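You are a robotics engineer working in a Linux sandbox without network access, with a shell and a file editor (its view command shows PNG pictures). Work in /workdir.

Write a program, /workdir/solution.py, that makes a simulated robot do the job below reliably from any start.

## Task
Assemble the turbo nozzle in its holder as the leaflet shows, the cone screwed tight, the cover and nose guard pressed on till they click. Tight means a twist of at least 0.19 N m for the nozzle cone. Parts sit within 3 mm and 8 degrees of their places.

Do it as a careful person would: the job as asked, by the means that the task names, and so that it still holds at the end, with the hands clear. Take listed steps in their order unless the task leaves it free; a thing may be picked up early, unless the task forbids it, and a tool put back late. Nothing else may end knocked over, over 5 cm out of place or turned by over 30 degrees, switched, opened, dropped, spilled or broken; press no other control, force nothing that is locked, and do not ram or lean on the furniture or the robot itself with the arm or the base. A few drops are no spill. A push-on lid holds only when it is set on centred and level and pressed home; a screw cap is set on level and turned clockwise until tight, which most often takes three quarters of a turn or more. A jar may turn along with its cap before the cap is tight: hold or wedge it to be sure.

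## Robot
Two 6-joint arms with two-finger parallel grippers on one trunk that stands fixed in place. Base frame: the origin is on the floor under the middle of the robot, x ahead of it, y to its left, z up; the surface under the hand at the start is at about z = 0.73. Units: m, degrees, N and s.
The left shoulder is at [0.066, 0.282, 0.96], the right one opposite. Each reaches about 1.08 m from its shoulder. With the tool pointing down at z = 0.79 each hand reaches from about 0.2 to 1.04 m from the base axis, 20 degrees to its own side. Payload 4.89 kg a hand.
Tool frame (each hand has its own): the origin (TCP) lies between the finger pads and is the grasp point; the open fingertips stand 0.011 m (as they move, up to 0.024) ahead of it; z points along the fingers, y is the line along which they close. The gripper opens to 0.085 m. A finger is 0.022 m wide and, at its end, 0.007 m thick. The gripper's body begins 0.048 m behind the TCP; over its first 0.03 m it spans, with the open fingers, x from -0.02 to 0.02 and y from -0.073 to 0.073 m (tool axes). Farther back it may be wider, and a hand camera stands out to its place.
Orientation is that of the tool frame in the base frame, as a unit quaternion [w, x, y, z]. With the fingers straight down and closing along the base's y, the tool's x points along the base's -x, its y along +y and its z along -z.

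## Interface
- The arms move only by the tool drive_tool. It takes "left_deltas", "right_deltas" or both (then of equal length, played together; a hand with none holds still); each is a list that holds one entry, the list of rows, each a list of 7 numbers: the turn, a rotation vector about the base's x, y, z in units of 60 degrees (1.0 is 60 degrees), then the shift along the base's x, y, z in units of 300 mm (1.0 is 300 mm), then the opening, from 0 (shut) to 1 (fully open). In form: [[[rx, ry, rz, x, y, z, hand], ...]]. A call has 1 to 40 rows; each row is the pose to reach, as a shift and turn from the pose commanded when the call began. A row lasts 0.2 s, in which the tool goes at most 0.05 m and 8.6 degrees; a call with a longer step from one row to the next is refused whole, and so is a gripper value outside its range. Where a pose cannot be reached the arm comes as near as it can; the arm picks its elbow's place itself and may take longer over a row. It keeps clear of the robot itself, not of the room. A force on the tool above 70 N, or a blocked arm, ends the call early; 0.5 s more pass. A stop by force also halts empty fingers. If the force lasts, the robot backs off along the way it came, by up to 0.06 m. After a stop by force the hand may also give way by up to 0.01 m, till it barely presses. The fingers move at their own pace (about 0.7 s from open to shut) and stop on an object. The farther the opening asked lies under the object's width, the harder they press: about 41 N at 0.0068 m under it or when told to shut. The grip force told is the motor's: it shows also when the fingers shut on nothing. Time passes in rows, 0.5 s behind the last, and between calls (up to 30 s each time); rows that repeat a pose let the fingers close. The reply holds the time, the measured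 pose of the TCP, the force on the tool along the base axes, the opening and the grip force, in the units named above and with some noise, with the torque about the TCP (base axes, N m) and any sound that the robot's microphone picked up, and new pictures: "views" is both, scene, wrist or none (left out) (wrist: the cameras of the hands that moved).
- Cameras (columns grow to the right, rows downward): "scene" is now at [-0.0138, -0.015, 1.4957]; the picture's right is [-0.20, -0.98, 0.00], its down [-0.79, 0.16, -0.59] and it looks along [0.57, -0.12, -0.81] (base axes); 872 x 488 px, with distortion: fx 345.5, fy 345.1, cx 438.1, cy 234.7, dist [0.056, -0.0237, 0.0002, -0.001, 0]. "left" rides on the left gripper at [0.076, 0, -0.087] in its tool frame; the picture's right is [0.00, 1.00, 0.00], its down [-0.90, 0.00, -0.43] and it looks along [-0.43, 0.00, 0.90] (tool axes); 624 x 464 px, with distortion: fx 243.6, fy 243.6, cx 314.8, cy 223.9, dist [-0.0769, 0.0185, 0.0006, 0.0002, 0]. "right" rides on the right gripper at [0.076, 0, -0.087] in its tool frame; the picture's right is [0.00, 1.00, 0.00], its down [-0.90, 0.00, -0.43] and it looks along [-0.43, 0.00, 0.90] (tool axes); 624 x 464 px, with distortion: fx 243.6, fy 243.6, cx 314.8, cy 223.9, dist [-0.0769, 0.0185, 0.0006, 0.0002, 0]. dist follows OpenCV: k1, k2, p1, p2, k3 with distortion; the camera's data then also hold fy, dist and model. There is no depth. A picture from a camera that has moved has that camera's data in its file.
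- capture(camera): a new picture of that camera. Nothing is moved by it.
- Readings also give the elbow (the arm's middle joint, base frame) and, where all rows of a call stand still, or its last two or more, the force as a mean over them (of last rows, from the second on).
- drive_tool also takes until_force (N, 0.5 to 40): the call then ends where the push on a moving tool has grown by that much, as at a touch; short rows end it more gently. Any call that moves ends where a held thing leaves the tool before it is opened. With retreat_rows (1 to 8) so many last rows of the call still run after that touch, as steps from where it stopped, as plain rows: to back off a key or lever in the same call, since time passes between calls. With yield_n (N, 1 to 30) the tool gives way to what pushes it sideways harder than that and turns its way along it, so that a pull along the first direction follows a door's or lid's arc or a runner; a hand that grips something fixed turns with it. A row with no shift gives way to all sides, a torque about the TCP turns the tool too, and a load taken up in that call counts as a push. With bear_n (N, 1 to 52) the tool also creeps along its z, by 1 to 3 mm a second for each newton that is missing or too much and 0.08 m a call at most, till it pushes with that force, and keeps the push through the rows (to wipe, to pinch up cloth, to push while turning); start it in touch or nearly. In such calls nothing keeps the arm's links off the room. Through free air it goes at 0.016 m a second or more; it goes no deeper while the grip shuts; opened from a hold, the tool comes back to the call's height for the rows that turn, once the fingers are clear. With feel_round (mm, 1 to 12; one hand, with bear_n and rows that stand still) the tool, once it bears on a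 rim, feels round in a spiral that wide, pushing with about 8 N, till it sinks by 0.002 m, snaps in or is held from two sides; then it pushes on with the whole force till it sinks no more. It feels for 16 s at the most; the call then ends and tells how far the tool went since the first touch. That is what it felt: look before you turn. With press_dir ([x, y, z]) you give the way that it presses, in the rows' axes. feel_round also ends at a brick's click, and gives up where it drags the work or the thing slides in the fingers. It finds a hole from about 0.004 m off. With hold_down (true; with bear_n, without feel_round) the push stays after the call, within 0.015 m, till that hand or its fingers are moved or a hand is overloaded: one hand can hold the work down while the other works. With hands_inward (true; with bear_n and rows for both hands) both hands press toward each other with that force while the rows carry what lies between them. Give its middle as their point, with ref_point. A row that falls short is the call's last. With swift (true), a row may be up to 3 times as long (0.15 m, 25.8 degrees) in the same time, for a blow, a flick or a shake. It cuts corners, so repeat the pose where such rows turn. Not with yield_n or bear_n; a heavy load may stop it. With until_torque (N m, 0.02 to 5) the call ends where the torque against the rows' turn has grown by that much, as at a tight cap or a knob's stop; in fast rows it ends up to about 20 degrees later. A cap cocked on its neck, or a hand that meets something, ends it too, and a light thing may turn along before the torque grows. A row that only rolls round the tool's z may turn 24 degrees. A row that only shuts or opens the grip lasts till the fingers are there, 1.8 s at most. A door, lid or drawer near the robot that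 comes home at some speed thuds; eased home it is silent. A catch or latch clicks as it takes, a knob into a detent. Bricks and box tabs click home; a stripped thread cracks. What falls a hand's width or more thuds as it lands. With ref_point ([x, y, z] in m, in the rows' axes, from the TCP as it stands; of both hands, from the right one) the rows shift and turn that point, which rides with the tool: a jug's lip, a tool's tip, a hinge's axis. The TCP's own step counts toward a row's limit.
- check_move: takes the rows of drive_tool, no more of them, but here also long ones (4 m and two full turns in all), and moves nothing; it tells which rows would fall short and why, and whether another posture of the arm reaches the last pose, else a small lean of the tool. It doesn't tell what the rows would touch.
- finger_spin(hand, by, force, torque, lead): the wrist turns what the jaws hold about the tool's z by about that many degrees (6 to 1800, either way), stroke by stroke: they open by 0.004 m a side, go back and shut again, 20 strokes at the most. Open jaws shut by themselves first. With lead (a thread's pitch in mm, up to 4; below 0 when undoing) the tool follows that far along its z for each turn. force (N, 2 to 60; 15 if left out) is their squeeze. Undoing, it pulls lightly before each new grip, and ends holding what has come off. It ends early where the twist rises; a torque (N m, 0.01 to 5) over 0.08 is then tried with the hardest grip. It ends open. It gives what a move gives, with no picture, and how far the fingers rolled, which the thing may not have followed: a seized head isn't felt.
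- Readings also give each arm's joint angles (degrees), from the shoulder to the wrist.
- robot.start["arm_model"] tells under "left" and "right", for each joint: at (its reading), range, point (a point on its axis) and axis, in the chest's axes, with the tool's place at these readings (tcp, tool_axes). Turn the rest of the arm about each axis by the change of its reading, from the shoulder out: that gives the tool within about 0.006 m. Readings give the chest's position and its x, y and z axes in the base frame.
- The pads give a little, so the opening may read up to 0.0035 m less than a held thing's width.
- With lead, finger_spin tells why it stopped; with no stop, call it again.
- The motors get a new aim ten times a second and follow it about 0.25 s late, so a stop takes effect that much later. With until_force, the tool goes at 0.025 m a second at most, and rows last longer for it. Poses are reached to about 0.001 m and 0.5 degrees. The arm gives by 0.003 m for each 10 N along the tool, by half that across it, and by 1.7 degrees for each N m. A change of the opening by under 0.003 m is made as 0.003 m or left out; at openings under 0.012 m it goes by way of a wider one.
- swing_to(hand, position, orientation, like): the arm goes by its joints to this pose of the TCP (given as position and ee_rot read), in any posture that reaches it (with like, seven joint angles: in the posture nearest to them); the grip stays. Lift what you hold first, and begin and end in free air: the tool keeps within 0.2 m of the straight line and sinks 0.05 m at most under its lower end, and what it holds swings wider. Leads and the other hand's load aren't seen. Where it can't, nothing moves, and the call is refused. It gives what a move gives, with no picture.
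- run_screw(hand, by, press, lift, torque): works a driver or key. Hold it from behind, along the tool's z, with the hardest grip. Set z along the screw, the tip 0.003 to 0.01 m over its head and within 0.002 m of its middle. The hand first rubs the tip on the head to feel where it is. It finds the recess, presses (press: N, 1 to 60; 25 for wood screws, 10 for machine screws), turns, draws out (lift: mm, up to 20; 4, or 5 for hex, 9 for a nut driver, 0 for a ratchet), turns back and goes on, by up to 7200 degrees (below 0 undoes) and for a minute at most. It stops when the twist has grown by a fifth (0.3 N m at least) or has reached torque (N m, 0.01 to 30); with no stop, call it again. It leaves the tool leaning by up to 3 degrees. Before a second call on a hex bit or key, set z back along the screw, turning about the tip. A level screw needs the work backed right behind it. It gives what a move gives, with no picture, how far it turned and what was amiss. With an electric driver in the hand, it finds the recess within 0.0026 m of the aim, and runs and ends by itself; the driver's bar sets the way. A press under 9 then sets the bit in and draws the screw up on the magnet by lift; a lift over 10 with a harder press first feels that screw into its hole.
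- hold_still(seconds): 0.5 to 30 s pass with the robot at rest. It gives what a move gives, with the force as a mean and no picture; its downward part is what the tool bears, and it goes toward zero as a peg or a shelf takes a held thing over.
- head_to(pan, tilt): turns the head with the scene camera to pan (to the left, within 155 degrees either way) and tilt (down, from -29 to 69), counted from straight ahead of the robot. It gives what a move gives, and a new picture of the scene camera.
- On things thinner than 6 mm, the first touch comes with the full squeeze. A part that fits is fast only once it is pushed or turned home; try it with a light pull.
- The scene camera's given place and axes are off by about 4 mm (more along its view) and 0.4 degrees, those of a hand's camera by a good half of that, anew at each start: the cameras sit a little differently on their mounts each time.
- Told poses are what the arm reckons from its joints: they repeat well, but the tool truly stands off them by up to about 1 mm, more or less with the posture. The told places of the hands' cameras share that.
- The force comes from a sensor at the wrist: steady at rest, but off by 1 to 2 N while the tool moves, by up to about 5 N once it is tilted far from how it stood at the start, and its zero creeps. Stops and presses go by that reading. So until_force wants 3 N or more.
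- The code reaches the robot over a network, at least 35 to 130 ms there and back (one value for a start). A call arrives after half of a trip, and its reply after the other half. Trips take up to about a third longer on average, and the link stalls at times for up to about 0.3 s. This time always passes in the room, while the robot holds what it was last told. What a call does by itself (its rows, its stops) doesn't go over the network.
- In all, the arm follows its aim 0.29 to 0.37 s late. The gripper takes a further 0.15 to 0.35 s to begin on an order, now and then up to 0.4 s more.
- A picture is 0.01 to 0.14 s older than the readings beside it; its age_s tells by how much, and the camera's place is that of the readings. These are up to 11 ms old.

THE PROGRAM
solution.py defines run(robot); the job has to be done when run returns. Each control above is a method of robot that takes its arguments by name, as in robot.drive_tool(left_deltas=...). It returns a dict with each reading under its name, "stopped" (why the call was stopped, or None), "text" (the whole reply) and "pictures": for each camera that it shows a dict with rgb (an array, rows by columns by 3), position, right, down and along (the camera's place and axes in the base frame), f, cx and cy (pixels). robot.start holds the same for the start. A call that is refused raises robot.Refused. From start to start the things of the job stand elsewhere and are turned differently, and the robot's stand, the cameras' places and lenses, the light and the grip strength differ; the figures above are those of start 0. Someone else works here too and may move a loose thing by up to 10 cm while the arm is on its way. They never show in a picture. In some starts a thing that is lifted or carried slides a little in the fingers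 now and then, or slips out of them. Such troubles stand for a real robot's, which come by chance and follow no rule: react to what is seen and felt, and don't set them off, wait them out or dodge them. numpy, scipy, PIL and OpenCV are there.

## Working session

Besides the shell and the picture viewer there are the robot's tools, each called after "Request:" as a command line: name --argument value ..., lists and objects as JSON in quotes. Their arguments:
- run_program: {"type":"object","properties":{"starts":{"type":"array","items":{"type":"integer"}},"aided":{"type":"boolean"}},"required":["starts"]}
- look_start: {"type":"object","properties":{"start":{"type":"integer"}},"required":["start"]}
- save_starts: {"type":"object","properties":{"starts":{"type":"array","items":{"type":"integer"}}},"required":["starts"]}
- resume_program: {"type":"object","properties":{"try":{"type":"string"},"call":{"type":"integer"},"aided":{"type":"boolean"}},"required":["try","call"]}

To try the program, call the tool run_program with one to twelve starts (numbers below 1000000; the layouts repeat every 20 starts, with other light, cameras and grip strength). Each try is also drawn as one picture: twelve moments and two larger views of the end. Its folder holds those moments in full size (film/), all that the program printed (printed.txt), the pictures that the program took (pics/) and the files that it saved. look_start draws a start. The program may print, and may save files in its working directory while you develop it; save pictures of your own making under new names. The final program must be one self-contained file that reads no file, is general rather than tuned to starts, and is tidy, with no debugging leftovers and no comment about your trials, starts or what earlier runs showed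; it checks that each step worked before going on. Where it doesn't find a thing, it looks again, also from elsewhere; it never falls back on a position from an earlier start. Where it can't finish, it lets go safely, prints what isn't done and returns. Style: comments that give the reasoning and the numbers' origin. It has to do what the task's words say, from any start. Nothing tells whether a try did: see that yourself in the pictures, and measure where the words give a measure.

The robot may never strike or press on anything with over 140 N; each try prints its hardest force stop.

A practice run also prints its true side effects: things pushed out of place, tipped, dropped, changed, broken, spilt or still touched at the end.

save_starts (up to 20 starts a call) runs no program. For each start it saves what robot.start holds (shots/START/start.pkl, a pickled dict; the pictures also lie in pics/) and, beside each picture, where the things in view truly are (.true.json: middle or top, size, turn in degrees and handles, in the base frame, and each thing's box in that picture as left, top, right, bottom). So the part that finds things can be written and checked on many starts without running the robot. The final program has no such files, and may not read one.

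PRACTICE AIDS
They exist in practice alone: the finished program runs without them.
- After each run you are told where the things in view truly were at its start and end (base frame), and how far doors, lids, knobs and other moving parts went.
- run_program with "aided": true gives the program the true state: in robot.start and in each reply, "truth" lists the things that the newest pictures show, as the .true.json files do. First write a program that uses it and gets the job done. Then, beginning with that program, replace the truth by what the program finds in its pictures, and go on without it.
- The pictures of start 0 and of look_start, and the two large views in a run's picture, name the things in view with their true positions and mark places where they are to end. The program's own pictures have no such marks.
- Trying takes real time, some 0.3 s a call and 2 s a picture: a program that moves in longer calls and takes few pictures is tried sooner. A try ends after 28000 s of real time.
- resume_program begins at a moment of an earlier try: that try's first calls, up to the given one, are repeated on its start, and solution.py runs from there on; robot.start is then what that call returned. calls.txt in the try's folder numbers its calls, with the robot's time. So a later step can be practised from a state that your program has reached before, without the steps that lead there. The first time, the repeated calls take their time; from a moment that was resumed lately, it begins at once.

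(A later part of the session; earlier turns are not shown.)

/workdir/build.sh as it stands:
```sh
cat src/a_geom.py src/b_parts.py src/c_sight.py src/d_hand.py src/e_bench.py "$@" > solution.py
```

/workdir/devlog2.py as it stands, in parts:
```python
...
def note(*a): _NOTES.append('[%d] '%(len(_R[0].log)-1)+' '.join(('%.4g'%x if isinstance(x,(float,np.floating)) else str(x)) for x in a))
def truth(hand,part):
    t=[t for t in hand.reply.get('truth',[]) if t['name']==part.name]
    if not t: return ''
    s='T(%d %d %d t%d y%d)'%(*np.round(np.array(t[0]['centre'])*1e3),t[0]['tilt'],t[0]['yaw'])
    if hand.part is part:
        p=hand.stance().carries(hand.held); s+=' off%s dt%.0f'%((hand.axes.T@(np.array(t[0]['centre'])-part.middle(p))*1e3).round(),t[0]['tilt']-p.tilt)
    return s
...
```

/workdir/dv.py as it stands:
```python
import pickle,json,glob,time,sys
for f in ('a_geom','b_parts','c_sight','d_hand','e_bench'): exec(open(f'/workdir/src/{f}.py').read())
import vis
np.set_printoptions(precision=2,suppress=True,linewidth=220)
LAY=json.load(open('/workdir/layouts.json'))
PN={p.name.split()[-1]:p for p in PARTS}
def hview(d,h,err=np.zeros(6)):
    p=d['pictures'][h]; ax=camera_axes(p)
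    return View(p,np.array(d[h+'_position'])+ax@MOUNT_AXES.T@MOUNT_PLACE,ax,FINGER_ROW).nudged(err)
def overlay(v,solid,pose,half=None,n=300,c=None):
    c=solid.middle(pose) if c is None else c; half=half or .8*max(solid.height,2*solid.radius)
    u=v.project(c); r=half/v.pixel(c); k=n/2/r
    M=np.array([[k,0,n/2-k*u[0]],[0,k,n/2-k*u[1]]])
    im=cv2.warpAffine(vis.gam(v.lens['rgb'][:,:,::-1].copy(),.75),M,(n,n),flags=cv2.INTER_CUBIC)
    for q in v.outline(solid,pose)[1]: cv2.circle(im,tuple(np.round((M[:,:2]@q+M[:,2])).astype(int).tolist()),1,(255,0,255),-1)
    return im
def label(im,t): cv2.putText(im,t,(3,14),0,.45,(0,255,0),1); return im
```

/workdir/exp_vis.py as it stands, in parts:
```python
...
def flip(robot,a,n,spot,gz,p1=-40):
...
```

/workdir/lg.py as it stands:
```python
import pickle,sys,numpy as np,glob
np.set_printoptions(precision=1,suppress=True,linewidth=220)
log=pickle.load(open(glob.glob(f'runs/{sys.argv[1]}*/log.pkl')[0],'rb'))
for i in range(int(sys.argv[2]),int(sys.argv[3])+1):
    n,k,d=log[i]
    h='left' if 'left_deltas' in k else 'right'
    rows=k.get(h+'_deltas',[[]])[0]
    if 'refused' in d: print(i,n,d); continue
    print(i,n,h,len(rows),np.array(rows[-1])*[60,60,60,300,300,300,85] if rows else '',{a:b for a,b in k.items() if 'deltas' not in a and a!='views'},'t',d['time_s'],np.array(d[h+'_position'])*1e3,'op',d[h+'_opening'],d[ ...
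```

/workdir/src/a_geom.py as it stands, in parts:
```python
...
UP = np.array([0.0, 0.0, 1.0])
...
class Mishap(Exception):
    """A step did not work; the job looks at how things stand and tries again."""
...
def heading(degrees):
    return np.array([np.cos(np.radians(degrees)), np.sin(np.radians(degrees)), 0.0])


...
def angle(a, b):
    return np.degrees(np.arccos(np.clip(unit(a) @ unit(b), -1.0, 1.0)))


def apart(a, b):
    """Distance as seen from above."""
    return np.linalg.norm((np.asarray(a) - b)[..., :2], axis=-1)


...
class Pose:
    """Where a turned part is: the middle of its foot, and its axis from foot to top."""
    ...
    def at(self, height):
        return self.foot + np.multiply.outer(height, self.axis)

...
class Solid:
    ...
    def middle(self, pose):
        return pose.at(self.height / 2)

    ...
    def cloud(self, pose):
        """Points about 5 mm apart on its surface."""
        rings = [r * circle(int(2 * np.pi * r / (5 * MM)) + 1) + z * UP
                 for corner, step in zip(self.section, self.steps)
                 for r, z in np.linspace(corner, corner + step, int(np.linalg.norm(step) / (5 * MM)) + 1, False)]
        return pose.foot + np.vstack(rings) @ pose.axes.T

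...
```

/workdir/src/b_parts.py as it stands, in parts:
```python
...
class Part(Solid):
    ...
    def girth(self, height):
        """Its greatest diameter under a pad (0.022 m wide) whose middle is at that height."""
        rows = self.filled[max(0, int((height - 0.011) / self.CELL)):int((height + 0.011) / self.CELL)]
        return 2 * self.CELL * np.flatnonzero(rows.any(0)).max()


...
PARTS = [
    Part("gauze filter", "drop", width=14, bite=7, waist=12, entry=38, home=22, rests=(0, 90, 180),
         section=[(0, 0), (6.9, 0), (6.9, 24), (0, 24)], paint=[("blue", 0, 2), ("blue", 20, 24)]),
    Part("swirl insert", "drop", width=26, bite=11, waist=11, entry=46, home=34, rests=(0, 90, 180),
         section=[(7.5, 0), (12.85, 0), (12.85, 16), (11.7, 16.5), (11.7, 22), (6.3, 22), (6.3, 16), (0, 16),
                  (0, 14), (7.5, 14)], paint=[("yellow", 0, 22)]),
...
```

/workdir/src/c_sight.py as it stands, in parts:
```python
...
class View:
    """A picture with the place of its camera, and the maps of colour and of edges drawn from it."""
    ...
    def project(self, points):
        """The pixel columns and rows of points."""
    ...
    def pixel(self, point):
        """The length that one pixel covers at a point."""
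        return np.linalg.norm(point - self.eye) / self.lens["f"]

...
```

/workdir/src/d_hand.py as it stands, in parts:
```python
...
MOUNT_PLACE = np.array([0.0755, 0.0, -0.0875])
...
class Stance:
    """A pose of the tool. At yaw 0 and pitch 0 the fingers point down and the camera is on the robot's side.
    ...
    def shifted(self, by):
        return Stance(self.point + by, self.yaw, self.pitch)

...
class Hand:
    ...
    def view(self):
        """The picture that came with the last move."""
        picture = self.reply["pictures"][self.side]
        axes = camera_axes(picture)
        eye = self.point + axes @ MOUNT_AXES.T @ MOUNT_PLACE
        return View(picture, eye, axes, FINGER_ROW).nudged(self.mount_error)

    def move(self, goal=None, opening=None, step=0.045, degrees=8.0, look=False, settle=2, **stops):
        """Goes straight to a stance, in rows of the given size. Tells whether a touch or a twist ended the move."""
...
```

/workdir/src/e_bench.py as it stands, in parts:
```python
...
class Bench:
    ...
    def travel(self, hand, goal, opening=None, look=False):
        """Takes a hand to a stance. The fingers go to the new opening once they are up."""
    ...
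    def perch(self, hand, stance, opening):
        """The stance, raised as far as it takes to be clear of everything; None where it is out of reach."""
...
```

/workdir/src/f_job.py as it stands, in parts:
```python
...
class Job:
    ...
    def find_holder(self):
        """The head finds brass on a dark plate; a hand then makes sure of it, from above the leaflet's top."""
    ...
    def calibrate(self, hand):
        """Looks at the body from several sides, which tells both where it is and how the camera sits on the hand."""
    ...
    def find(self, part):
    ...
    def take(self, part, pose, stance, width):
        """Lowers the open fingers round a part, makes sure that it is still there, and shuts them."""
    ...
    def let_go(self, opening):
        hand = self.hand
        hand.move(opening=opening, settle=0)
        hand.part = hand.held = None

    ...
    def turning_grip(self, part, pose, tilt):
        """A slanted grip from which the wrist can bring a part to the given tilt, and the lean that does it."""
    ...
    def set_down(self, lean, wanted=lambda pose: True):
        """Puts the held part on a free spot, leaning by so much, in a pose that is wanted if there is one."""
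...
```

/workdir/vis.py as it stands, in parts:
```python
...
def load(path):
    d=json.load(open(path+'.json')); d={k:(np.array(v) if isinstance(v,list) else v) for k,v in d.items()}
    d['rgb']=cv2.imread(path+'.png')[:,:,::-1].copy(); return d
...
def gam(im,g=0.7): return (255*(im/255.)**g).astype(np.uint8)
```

```bash
cd /workdir; for s in 22 23; do echo == $s; grep -v "survey\|press\|holder\|more" runs/026_start$s/notes.txt | cut -c1-170 | tail -n 52| grep -v "^\[[0-9]*\] \(between\|not there\)"; done; grep -h "calibrated\|stroke\|more\|hover\|over spot" runs/026_start2[48]/notes.txt | cut -c1-140
```

```text
== 22
[19] calibrated left 8 0.7496 [654.46 -20.28 729.85] [-1.45  2.83  3.27] [ 0.06 -0.01 -0.18]
[34] calibrated right 8 0.7474 [655.38 -20.67 731.09] [1.93 3.88 2.05] [0.15 0.29 0.07]
[41] seen gauze filter 0.76 [ 571.11 -115.79  742.88] tilt 0 0 dz -0.2 T(571 -115 742 t0 y155)
[45] shut gauze filter 0.0136 29.5 [-0.1 -0.2  0.5] T(571 -115 742 t0 y155)
[48] hover 0.0136 [-0.03  0.45  0.1 ] T(655 -20 785 t0 y155) off[0. 0. 1.] dt0
[50] MISHAP gauze filter it slipped out of the fingers 
[68] MISHAP gauze filter it is nowhere to be seen 
[86] MISHAP gauze filter it is nowhere to be seen 
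[104] MISHAP gauze filter it is nowhere to be seen 
== 23
[87] shut ceramic seat 0.016 34.0 [ 0.3 -1.2 -0.3] T(688 15 735 t0 y-58)
[90] hover 0.016 [ 0.59 -0.03  0.  ] T(705 -120 827 t0 y-58) off[ 0.  0. -0.] dt0
[92] bears -0.4 [0. 0. 0.] [ 0.39 -0.03] [ 0.  -1.6  3. ]
[95] sits ceramic seat 0.59 [ 0.11 -0.2  -0.01] T(705 -120 815 t0 y-58)
[97] seen nozzle cone 0.36 [ 560.84 -128.15  750.43] tilt 102 33 dz 0.2 T(561 -128 749 t102 y33)
[97] turning (32.858067396934985, 57) 0
[102] shut nozzle cone 0.0419 39.2 [-0.2 -1.2  1.6] T(561 -128 749 t102 y33)
[106] MISHAP nozzle cone it slipped out of the fingers 
[116] seen nozzle cone 0.39 [ 633.64 -110.68  750.63] tilt 102 28 dz 0.3 T(634 -111 749 t102 y-7)
[116] turning None None
[120] shut nozzle cone 0.0416 44.1 [-1.2 -1.4  0.5] T(634 -110 749 t101 y-8)
[123] over spot [ 586.39 -147.18  765.37] 60 0 0.0416 T(595 -132 765 t102 y25) off[0. 0. 0.] dt0
[124] touch -0.7725 [-0.5 -1.2 -2. ]
[128] seen nozzle cone 0.31 [ 595.26 -131.73  749.63] tilt 102 60 dz -0.6 T(595 -132 749 t102 y27)
[128] turning (-119.55222075495652, -40) 0
[134] shut nozzle cone 0.0416 37.5 [-1.5 -1.8  1.2] T(595 -132 749 t102 y27)
[140] over spot [ 595.34 -122.31  750.5 ] 90 62.15 0.0416 T(595 -133 779 t1 y98) off[1. 0. 1.] dt1
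[141] touch -0.2034 [-1.7 -3.1  0.2]
[146] seen nozzle cone 0.24 [ 595.68 -132.72  763.63] tilt 0 0 dz -0.2 T(596 -133 764 t0 y98)
[150] shut nozzle cone 0.0416 36.7 [ 0.  -1.5  0.1] T(596 -132 764 t0 y98)
[151] MISHAP nozzle cone it slipped out of the fingers 
[160] seen nozzle cone 0.1 [ 714.16 -137.49  750.41] tilt 102 94 dz 0.1 T(595 -132 764 t0 y102)
[168] seen nozzle cone 0.22 [ 594.66 -132.24  763.67] tilt 0 0 dz -0.1 T(595 -132 764 t0 y102)
[174] shut nozzle cone 0.0416 36.1 [-0.3 -2.  -0.1] T(595 -132 764 t0 y102)
[177] hover 0.0416 [-0.16 -0.23 -0.2 ] T(705 -120 852 t0 y-117) off[ 0. -1.  6.] dt-0
[179] bears 11.2 [0. 0. 0.] [ 0.24 -0.23] [-0.4 -1.5 -1.8]
[182] bears 11.3 [0. 0. 0.] [ 0.34 -0.13] [-0.2 -0.8 -2.1]
[185] bears 11.2 [0.9 0.  0. ] [-0.66 -0.23] [-0.1 -1.2 -2.3]
[188] bears 11.2 [0.  0.9 0. ] [0.34 0.07] [ 0.4 -1.4 -2.9]
[191] bears 11.3 [-0.9  0.   0. ] [0.34 0.57] [ 1.1 -1.4 -2.9]
[194] bears 11.3 [-0.  -0.9  0. ] [0.14 0.17] [-0.6 -0.1 -2.4]
[197] bears 11.3 [1.8 0.  0. ] [-0.96 -0.53] [-0.8 -0.7 -2.8]
[200] bears 13.5 [1.27 1.27 0.  ] [ 0.36 -0.41] [ 0.4 -1.1 -2.7]
[203] bears 14.2 [0.  1.8 0. ] [0.74 0.37] [ 0.1 -1.1 -2.2]
[206] bears 11.6 [-1.27  1.27  0.  ] [-0.19 -0.41] [ 0.9 -1.1 -2. ]
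[209] bears 11.7 [-1.8  0.   0. ] [0.64 0.77] [ 0.5 -1.4 -2.5]
[212] bears 13.5 [-1.27 -1.27  0.  ] [-0.69 -0.26] [ 0.9 -0.9 -2.2]
[215] bears 11.3 [-0.  -1.8  0. ] [-0.16  0.87] [ 1.4  0.6 -5. ]
[218] bears 15.1 [ 1.27 -1.27  0.  ] [-0.24 -1.26] [-0.2 -1.2 -2.7]
[219] MISHAP nozzle cone it does not go down onto its place 
[228] seen nozzle cone 0.09 [ 704.71 -138.65  750.39] tilt 102 92 dz 0.1 T(705 -120 799 t0 y-118)
[236] seen nozzle cone 0.07 [ 633.31 -246.13  750.38] tilt 102 90 dz 0.1 T(705 -120 799 t0 y-118)
[244] seen nozzle cone 0.08 [ 602.67 -244.48  751.68] tilt 102 87 dz 1.4 T(705 -120 799 t0 y-118)
[249] seen nozzle cone 0.15 [703.91 -79.51 750.26] tilt 102 176 dz -0 T(705 -120 799 t0 y-118)
[252] seen nozzle cone 0.05 [ 619.37 -226.67  750.31] tilt 102 150 dz 0 T(705 -120 799 t0 y-118)
[252] MISHAP nozzle cone it is nowhere to be seen 
[20] calibrated right 8 0.7502 [704.85  30.33 730.01] [1.44 1.04 1.85] [0.16 0.25 0.12]
[35] calibrated left 8 0.7655 [704.95  31.1  730.78] [ 1.05  3.21 -2.76] [ 0.06 -0.    0.05]
[49] hover 0.0141 [-0.12  0.1  -0.1 ] T(705 30 786 t0 y29) off[-0. -1. -0.] dt-0
[64] hover 0.0256 [-0.51  0.    0.  ] T(704 30 792 t0 y82) off[ 0. -1.  1.] dt0
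[79] hover 0.016 [ 0.3  0.1 -0.5] T(705 30 809 t0 y-106) off[ 0. -1.  0.] dt0
[94] hover 0.016 [ 0.05 -0.3   0.1 ] T(705 30 827 t0 y169) off[ 0. -1. -0.] dt0
[112] over spot [595.01  17.48 750.42] -90 62.23 0.042 T(595 28 779 t1 y-90) off[1. 0. 0.] dt1
[125] hover 0.042 [ 0.26 -0.09  0.4 ] T(705 30 858 t0 y-2) off[1. 0. 0.] dt-0
[128] stroke 4.8 -151 [ 2.5 -0.1  2.2] [ 0.01 -0.09  0.06] 0.042
[133] stroke 3.7 -151 [-1.3  0.7  3.9] [0.03 0.05 0.05] 0.042
[138] stroke 2.8 -151 [-1.4  0.5  4.1] [-0.04  0.03  0.06] 0.042
[143] stroke 2 -151 [1.8 2.4 3.3] [ 0.01 -0.11  0.04] 0.042
[148] stroke 1 -151 [-0.1  0.8  4.3] [0.01 0.05 0.05] 0.042
[153] stroke 0.2 -141 [-1.5  0.7 -0.3] [-0.11 -0.05 -0.27] 0.042
[154]   more -143 [ 0.01 -0.06  0.04]
[155]   more -145 [-0.07 -0.04  0.03]
[156]   more -147 [0.   0.02 0.05]
[157]   more -149 [-0.02 -0.08  0.19]
[158]   more -151 [ 0.   -0.07  0.19]
[159]   more -153 [-0.05 -0.02  0.3 ]
[175] over spot [595.01  36.23 747.21] 90 62.1 0.0244 T(595 26 778 t1 y90) off[1. 0. 1.] dt1
[188] hover 0.016 [0.15 0.07 0.4 ] T(705 30 863 t1 y90) off[-0. -0.  0.] dt1
[211] hover 0.0296 [-0.29 -0.19  0.1 ] T(705 30 848 t0 y172) off[-0.  0. -1.] dt0
[20] calibrated left 8 0.7542 [731.73 -52.95 730.64] [-0.73  0.44 -4.98] [ 0.08 -0.22 -0.01]
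[35] calibrated right 8 0.7358 [731.46 -52.96 730.86] [-0.61  3.6  -1.94] [ 0.2   0.19 -0.13]
[50] hover 0.014 [-0.09  0.    0.  ] T(732 -53 785 t1 y139) off[-0.  0.  1.] dt1
[65] hover 0.026 [ 0.33  0.04 -0.2 ] T(732 -53 792 t0 y154) off[-0.  0.  1.] dt0
[80] hover 0.016 [ 0.18  0.21 -0.  ] T(732 -53 809 t0 y110) off[-0. -0.  1.] dt0
[95] hover 0.016 [0.29 0.1  0.  ] T(732 -53 826 t0 y-5) off[-0. -0.  1.] dt0
[113] over spot [686.12  69.37 750.45] 120 62.02 0.042 T(692 60 778 t0 y120) off[-0.  0.  2.] dt-0
[126] hover 0.0416 [-0.06  0.12 -0.4 ] T(732 -53 857 t0 y-68) off[ 1. -0.  0.] dt-0
[129] stroke 4.4 -91 [-0.2  0.2  3. ] [-0.05  0.    0.02] 0.0416
[134] stroke 4 -91 [-0.6 -0.4  4.9] [0.02 0.07 0.06] 0.0416
[139] stroke 2.8 -92 [-0.3  0.2  3.8] [-0.04  0.13  0.05] 0.0416
[144] stroke 1.8 -91 [-0.3 -0.6  2.3] [-0.04 -0.01  0.04] 0.0416
[149] stroke 0.6 -91 [-1.7 -2.5  4.8] [-0.06  0.01  0.05] 0.0416
[154] stroke -0.4 -81 [-0.3  0.3  0.3] [-0.03 -0.02 -0.03] 0.0416
[155]   more -83 [-0.02 -0.04  0.04]
[156]   more -85 [-0.07  0.03  0.27]
[157]   more -87 [-0.04  0.03  0.32]
[173] over spot [686.55  68.63 747.62] 120 61.98 0.0248 T(692 60 779 t1 y120) off[ 2. -0.  1.] dt1
[186] hover 0.0196 [ 0.23 -0.02 -0.4 ] T(732 -53 863 t0 y120) off[-0.  0.  0.] dt0
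[208] hover 0.0296 [-0.42 -0.23  0.2 ] T(732 -53 848 t0 y-89) off[-1.  1. -0.] dt0
```

```bash
cd /workdir && python3 lg.py 026_start22 45 51 | cut -c1-230; python3 lg.py 026_start23 102 107| cut -c1-230;  python3 lg.py 026_start23 150 152| cut -c1-230; python3 lg.py 026_start23 174 177| cut -c1-230
```

```text
45 drive_tool right 1 [0. 0. 0. 0. 0. 0. 5.] {} t 138.4 [ 570.8 -115.6  772.6] op 0.0136 29.5 F [-0.1, -0.2, 0.5] Tz 0.03  
46 drive_tool right 3 [ 0.  0.  0.  0.  0. 60.  5.] {} t 139.8 [ 571.1 -115.9  832. ] op 0.0136 29.4 F [-0.4, 0.2, -0.2] Tz -0.02  
47 drive_tool right 5 [ 0.   0.   0.  84.1 95.   0.   5. ] {} t 141.4 [655.  -20.9 832.6] op 0.0136 29.9 F [-0.4, 0.1, 0.2] Tz 0.03  
48 drive_tool right 3 [  0.   -0.1   0.    0.1   0.  -16.6   5. ] {} t 142.7 [655.2 -20.3 815.7] op 0.0136 30.4 F [-0.2, 0.2, 0.2] Tz 0.01  
49 drive_tool right 3 [0. 0. 0. 0. 0. 0. 5.] {} t 144.0 [655.1 -20.3 815.8] op 0.0136 30.1 F [0.0, 0.2, 0.0] Tz 0.01  
50 drive_tool right 8 [  0.    0.    0.    0.    0.  -22.5   5. ] {'until_force': 4} t 145.9 [655.1 -20.7 801.6] op 0.004 0.1 F [0.1, -0.2, 0.5] Tz 0.02 stopped in row 7 (right hand): the held thing left the tool; the commanded po
51 drive_tool right 1 [ 0.   0.   0.   0.   0.   0.  29.8] {} t 147.1 [655.1 -20.7 801.6] op 0.0296 0.0 F [-0.3, 0.0, 0.2] Tz 0.01  
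102 drive_tool right 1 [ 0.   0.   0.   0.   0.   0.  32.8] {} t 268.4 [ 553.9 -132.5  760.4] op 0.0419 39.2 F [-0.2, -1.2, 1.6] Tz -0.13  
103 drive_tool right 1 [ 0.   0.   0.   0.   0.  20.  32.8] {} t 269.5 [ 553.6 -132.5  779.2] op 0.0419 39.2 F [-0.5, -0.3, -1.6] Tz -0.14  
104 drive_tool right 12 [ 30.9 -47.9   0.    0.    0.    0.   32.8] {} t 272.6 [ 553.6 -132.6  780. ] op 0.0419 39.1 F [-0.4, -1.0, -2.3] Tz 0.01  
105 drive_tool right 2 [ 0.   0.  -2.9 34.6 -3.   0.  32.8] {} t 273.7 [ 588.7 -136.1  780.9] op 0.0403 13.8 F [-0.3, -1.6, 2.2] Tz -0.02  
106 drive_tool right 10 [ 22.6 -39.1   0.    0.    0.    0.   32.8] {} t 275.9 [ 587.7 -135.8  786.4] op 0.0333 0.1 F [-0.5, -2.7, 0.0] Tz 0.23 stopped in row 8 (right hand): the held thing left the tool; the commanded pose is now
107 drive_tool right 1 [ 0.   0.   0.   0.   0.   0.  57.8] {} t 277.5 [ 587.9 -136.5  786.2] op 0.0579 0.0 F [1.0, -2.8, -0.3] Tz 0.27  
150 drive_tool right 1 [ 0.  0.  0.  0.  0.  0. 33.] {} t 399.9 [ 595.3 -132.5  767.3] op 0.0416 36.7 F [0.0, -1.5, 0.1] Tz 0.0  
151 drive_tool right 4 [  0.   0.   0.   0.   0. 110.  33.] {} t 401.6 [ 595.7 -132.4  877.1] op 0.0333 0.2 F [-0.1, -1.5, -0.3] Tz 0.0 stopped in row 4 (right hand): the held thing left the tool; the commanded pose is now the mea
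152 drive_tool right 1 [ 0.   0.   0.   0.   0.   0.  57.8] {} t 403.2 [ 595.5 -132.4  877.3] op 0.0579 0.1 F [-0.1, -1.6, -0.5] Tz -0.01  
174 drive_tool right 1 [ 0.  0.  0.  0.  0.  0. 33.] {} t 491.8 [ 594.5 -132.3  767.2] op 0.0416 36.1 F [-0.3, -2.0, -0.1] Tz 0.0  
175 drive_tool right 4 [  0.   0.   0.   0.   0. 110.  33.] {} t 493.7 [ 594.6 -132.2  877.1] op 0.0416 36.0 F [-0.4, -1.0, -2.5] Tz -0.01  
176 drive_tool right 29 [  0.    0.  141.9 110.2  12.    0.   33. ] {} t 500.2 [ 704.4 -120.5  876.8] op 0.0416 36.3 F [-0.6, -1.0, -2.5] Tz 0.01  
177 drive_tool right 3 [  0.    0.   -0.    0.    0.  -15.6  33. ] {} t 501.6 [ 704.7 -120.5  861. ] op 0.0416 35.9 F [-0.5, -1.3, -2.3] Tz 0.01  
```

```bash
cd /workdir && cat > dev_flip.py <<'E'
import pickle
class Dev(Job):
    def shots(self, part, pose):
        bench, hand = self.bench, self.hand
        out=[]
        top = part.cloud(pose)[:, 2].max()
        for yaw,pitch,ahead,up in ((0,0,.0755,.145),(90,0,.0755,.145),(0,-35,.03,.06),(90,-35,.03,.06),(-90,-35,.0,.07)):
            st = Stance(np.zeros(3), yaw, pitch)
            eye = np.r_[part.middle(pose)[:2], top + up] - ahead * heading(yaw)
            st = bench.perch(hand, st.shifted(eye - st.axes @ MOUNT_PLACE), 0.05)
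            if st:
                bench.travel(hand, st, 0.05, look=True)
                v = hand.view(); out.append((v.lens, v.eye, v.axes))
        t=[t for t in hand.reply.get('truth',[]) if t['name']==part.name]
        self.data.append((part.name, pose.foot, pose.axis, out, t, hand.nozzle))
        pickle.dump(self.data, open('flip.pkl','wb'))
    def seek(self, part, want):
        pose = self.find(part)
        if angle(pose.axis, want) > 90:
            pose = Pose(pose.at(part.height), -pose.axis)
        self.bench.loose[part]=pose
        return pose
    def run(self):
        self.data=[]
        self.find_holder()
        hand=min(self.hands, key=lambda hand: apart(hand.shoulder, self.bench.nozzle))
        self.calibrate(hand); self.hands=[hand]
        for part in [PARTS[i] for i in (0,1,3,6,2)]:
            try:
                want=UP
                for tilt in (90,180,90,0,None) if part is not PARTS[2] else (90,0,None):
                    pose=self.seek(part,want)
                    note('POSE',part.name,round(pose.tilt),truth(hand,part))
                    self.shots(part,pose)
                    if tilt is None: break
                    stance, lean = self.turning_grip(part, pose, tilt)
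                    note('turning', stance and (stance.yaw, stance.pitch), lean)
                    if stance is None: raise Mishap('no grip')
                    self.take(part, pose, stance, part.girth(part.waist))
                    self.set_down(lean)
                    want=self.bench.loose[part].axis
            except Mishap as m:
                note('MISHAP',part.name,m); self.let_go(.05); hand.move(hand.aim.shifted(.08*UP)); self.leads[part]=[]
def run(robot): Dev(robot).run()
E
sh build.sh src/f_job.py dev_flip.py devlog2.py
```

```text
(no output)
```

Request:
run_program --starts '[24]' --aided true

```text
start 24: the program ran to its end; ended at 1324 s after 434 calls; force stops 0; side effects: none; picture: runs/027_start24/film.png
truly, at the start (base frame, m): gauze filter middle [0.564, 0.078, 0.742], turned 29.0 degrees; swirl insert middle [0.65, -0.055, 0.741], turned 82.0 degrees; rotor middle [0.655, 0.136, 0.748], turned -106.0 degrees; ceramic seat middle [0.607, 0.127, 0.734], turned 169.0 degrees; nozzle cone middle [0.806, 0.11, 0.749], turned -113.0 degrees; nozzle cover middle [0.665, -0.176, 0.752], turned 127.0 degrees; nose guard middle [0.749, -0.06, 0.736], turned 172.0 degrees; yellow tray middle [0.705, 0.36, 0.741], turned -90.0 degrees; new piston middle [0.645, 0.635, 0.752], turned -90.0 degrees; nozzle inlet body middle [0.705, 0.03, 0.751], turned -90.0 degrees
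truly, at the end (base frame, m): swirl insert middle [0.596, -0.072, 0.741], turned 80.0 degrees; rotor middle [0.515, 0.027, 0.748], turned -41.0 degrees; ceramic seat middle [0.608, 0.127, 0.734], turned 168.0 degrees; nozzle cone middle [0.806, 0.11, 0.749], turned -113.0 degrees; nozzle cover middle [0.665, -0.176, 0.752], turned 127.0 degrees; nose guard middle [0.427, 0.037, 0.736], turned 47.0 degrees; nozzle inlet body middle [0.705, 0.03, 0.751], turned -90.0 degrees
truly, parts that move: light switch rocker turns from -7 (shut) to 7 (open) degrees: 7 at the start, 7 to 7 on the way, 7 at the end
```

```bash
cd /workdir && grep -v "survey\|holder\|POSE\|between" runs/027_start24/notes.txt | cut -c1-130
```

```text
[19] calibrated left 8 0.7593 [704.82  31.01 730.43] [ 0.98  3.12 -2.43] [ 0.07 -0.01  0.07]
[26] seen gauze filter 0.74 [563.63  78.36 742.74] tilt 0 0 dz 0.3 T(564 78 742 t0 y29)
[36] turning (0, -40) 90
[44] shut gauze filter 0.0141 24.4 [-0.1 -0.5  0.6] T(564 77 743 t0 y29)
[49] over spot [594.84  14.22 749.56] -90 50.01 0.0141 T(594 28 753 t90 y0) off[-0. -1. -1.] dt0
[50] touch 4.04 [1.6 1.6 0.9]
[55] seen gauze filter 0.41 [594.13  30.08 736.93] tilt 90 91 dz -0.4 T(594 30 737 t90 y1)
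[66] turning (-88.65280249036974, -40) -180
[72] shut gauze filter 0.0137 22.7 [ 0.1 -1.5  0.7] T(595 29 737 t90 y3)
[77] over spot [594.84   8.62 759.04] -90 50.05 0.0137 T(594 28 757 t179 y55) off[-1. -0. -1.] dt-1
[78] touch -0.04027 [0.4 1.3 1.4]
[83] seen gauze filter 0.74 [593.91  28.28 742.78] tilt 0 0 dz 0.3 T(594 28 742 t180 y55)
[93] turning (0, -40) -90
[101] shut gauze filter 0.0137 27.7 [-0.3 -0.6  0.5] T(594 27 743 t179 y56)
[106] over spot [594.84  13.72 749.84] -90 50.12 0.0137 T(595 28 753 t90 y0) off[-1. -0. -2.] dt-0
[107] touch 3.758 [1.3 1.6 1.6]
[112] seen gauze filter 0.47 [594.48  28.6  736.69] tilt 90 89 dz -0.6 T(595 28 737 t90 y0)
[123] turning (-90.72506999920707, -40) 0
[129] shut gauze filter 0.0137 22.3 [-0.4 -1.4  0.5] T(595 28 737 t90 y0)
[134] over spot [594.84   9.32 759.24] -90 50.06 0.0137 T(595 28 758 t1 y34) off[-1.  0. -1.] dt1
[135] touch -0.4379 [0.8 1.8 1.2]
[140] seen gauze filter 0.74 [594.56  28.48 742.44] tilt 0 0 dz 0 T(595 28 742 t0 y34)
[153] seen swirl insert 0.76 [649.5  -54.2  741.64] tilt 0 0 dz 0.2 T(650 -55 741 t0 y82)
[164] turning (0, -40) 90
[170] shut swirl insert 0.0256 25.2 [-0.4  0.4  0. ] T(650 -55 742 t0 y82)
[175] over spot [610.58 -62.81 756.78] 30 49.87 0.0256 T(596 -71 758 t90 y120) off[ 0. -0.  0.] dt0
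[176] touch -0.3794 [ 0.4 -0.2  0.8]
[181] seen swirl insert 0.63 [597.11 -70.5  743.63] tilt 90 29 dz 0.4 T(597 -71 743 t90 y120)
[191] turning (29.134260946288126, -40) -180
[198] shut swirl insert 0.026 30.3 [0.2 0.6 0.2] T(597 -72 743 t90 y118)
[203] over spot [609.24 -63.58 753.3 ] 30 49.92 0.026 T(596 -71 756 t179 y130) off[-0. -1.  1.] dt-1
[204] touch 0.5951 [ 0.3 -0.4  2. ]
[209] seen swirl insert 0.88 [596.46 -70.4  741.12] tilt 180 0 dz -0.3 T(596 -71 741 t180 y130)
[220] turning (0, -40) -90
[226] shut swirl insert 0.026 24.8 [-0.1  0.3 -0.3] T(596 -71 742 t180 y130)
[231] over spot [610.15 -63.06 756.34] 30 49.76 0.026 T(596 -71 759 t90 y120) off[ 0. -0. -0.] dt0
[232] touch -0.5385 [0.8 0.2 1.8]
[237] seen swirl insert 0.63 [596.55 -71.13 743.65] tilt 90 -150 dz 0.4 T(596 -72 743 t90 y120)
[247] turning (29.58217413318249, -40) 0
[254] shut swirl insert 0.026 30.6 [ 0.4  0.8 -0.1] T(597 -73 743 t90 y119)
[259] over spot [608.98 -63.73 752.91] 30 49.74 0.026 T(596 -72 757 t0 y79) off[ 1. -0.  0.] dt-0
[260] touch 0.9931 [ 0.8 -0.1  1.2]
[265] seen swirl insert 0.83 [596.72 -71.13 741.36] tilt 0 0 dz -0.1 T(596 -72 741 t0 y80)
[281] seen ceramic seat 0.6 [606.75 127.46 734.76] tilt 0 0 dz 0.4 T(607 127 734 t0 y169)
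[297] turning (0, -40) 90
[305] shut ceramic seat 0.0061 0.0 [-0.3  0.6  0.2] T(608 127 735 t0 y168)
[305] MISHAP ceramic seat the fingers did not get hold of it
[310] not there nose guard 0.01264
[316] seen nose guard 0.54 [ 686.69 -110.7   736.63] tilt 0 0 dz 0.4 T(687 -111 736 t0 y176)
[328] turning (-60, -40) 90
[336] shut nose guard 0.0292 27.4 [-0.8 -0.6 -0.4] T(686 -112 737 t0 y177)
[340] MISHAP nose guard it slipped out of the fingers
[345] seen rotor 0.61 [654.32 136.31 748.29] tilt 0 0 dz -0 T(655 136 748 t0 y-106)
[355] turning (0, -40) 90
[362] shut rotor 0.0155 25.2 [-0.3  0.1 -0.6] T(655 135 749 t1 y-106)
[367] over spot [519.53  35.81 746.55] 60 50.01 0.0155 T(515 28 753 t90 y-30) off[-0. -0. -0.] dt-0
[368] touch 7.45 [-0.2 -1.3  1.3]
[373] seen rotor 0.3 [511.04  21.99 737.69] tilt 90 -112 dz -0.5 T(512 21 738 t90 y-29)
[379] seen rotor 0.27 [511.29  23.08 738.72] tilt 90 -112 dz 0.5 T(512 21 738 t90 y-29)
[387] seen rotor 0.25 [512.25  22.67 738.7 ] tilt 90 -108 dz 0.5 T(512 21 738 t90 y-29)
[395] seen rotor 0.45 [511.6   22.15 738.47] tilt 90 61 dz 0.2 T(512 21 738 t90 y-29)
[407] turning (-119.2863161391515, -40) 0
[413] shut rotor 0.0155 23.5 [-0.1 -0.9  0.4] T(512 21 738 t90 y-30)
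[418] over spot [505.12  10.84 763.6 ] -120 49.75 0.0155 T(515 27 763 t0 y-41) off[-1.  0. -0.] dt-0
[419] touch 0.2037 [0.8 1.4 0.9]
[424] seen rotor 0.64 [514.48  27.2  748.62] tilt 0 0 dz 0.3 T(515 27 748 t0 y-41)
```

```bash
cd /workdir && cat > t_flip.py <<'E'
from dv import *
D=pickle.load(open(glob.glob(f'runs/{sys.argv[1]}*/flip.pkl')[0],'rb'))
rows=[]
for i in map(int,sys.argv[2].split(',')):
    name,foot,axis,vs,t,noz=D[i]; part=PN[name.split()[-1]]; pose=Pose(foot,axis)
    ims=[]
    for lens,eye,axes in vs:
        v=View(lens,eye,axes,240); c=part.middle(pose); half=.75*max(part.height,2*part.radius); n=230
        u=v.project(c); r=half/v.pixel(c); k=n/2/r
        M=np.array([[k,0,n/2-k*u[0]],[0,k,n/2-k*u[1]]])
        ims.append(label(cv2.warpAffine(vis.gam(lens['rgb'][:,:,::-1].copy(),.7),M,(n,n),flags=cv2.INTER_CUBIC),f'{i} t{t[0]["tilt"] if t else "?"} {v.pixel(c)*1e3:.2f}'))
    while len(ims)<5: ims.append(ims[0]*0)
    rows.append(np.hstack(ims))
print([(i,d[0][-5:],round(Pose(d[1],d[2]).tilt)) for i,d in enumerate(D)])
cv2.imwrite('o.png',np.vstack(rows))
E
python3 t_flip.py 027 0,1,2,5,6,7
```

```text
[(0, 'ilter', 0), (1, 'ilter', 90), (2, 'ilter', 180), (3, 'ilter', 90), (4, 'ilter', 0), (5, 'nsert', 0), (6, 'nsert', 90), (7, 'nsert', 180), (8, 'nsert', 90), (9, 'nsert', 0), (10, ' seat', 0), (11, 'guard', 0), (12, 'rotor', 0), (13, 'rotor', 90), (14, 'rotor', 0)]
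```

View /workdir/o.png

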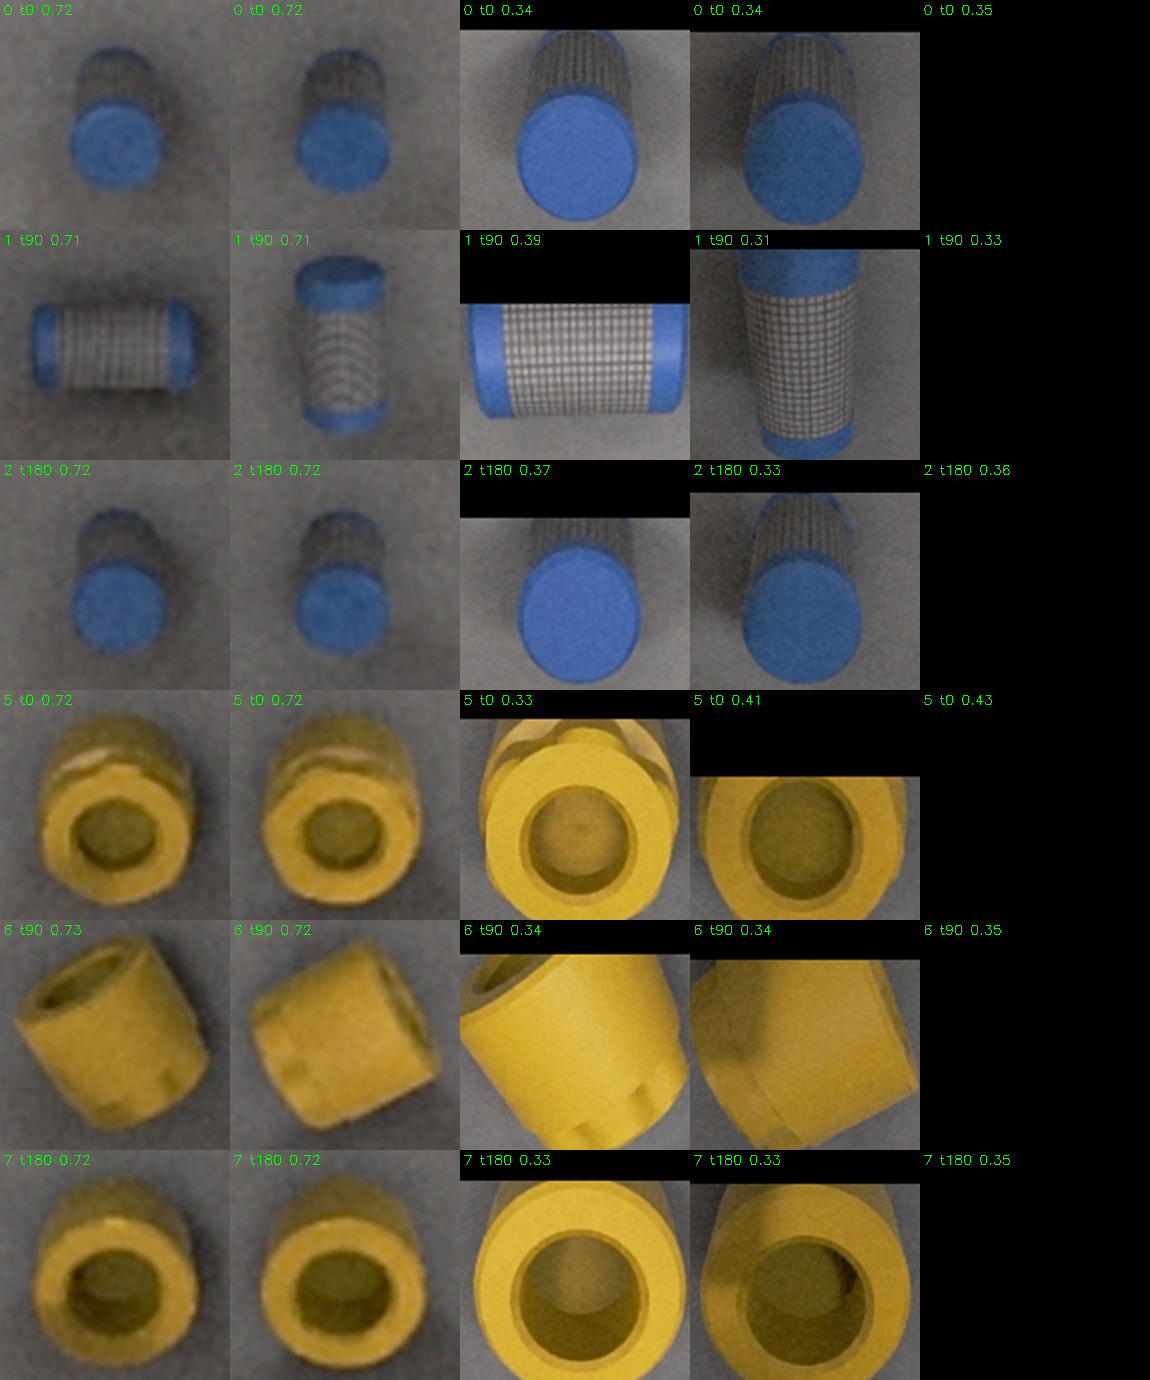

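```bash
cd /workdir && sed -i 's/np.hstack(ims))/np.hstack(ims[:4]))/' t_flip.py && python3 t_flip.py 027 3,10,11,12,13 >/dev/null
```

```text
(no output)
```

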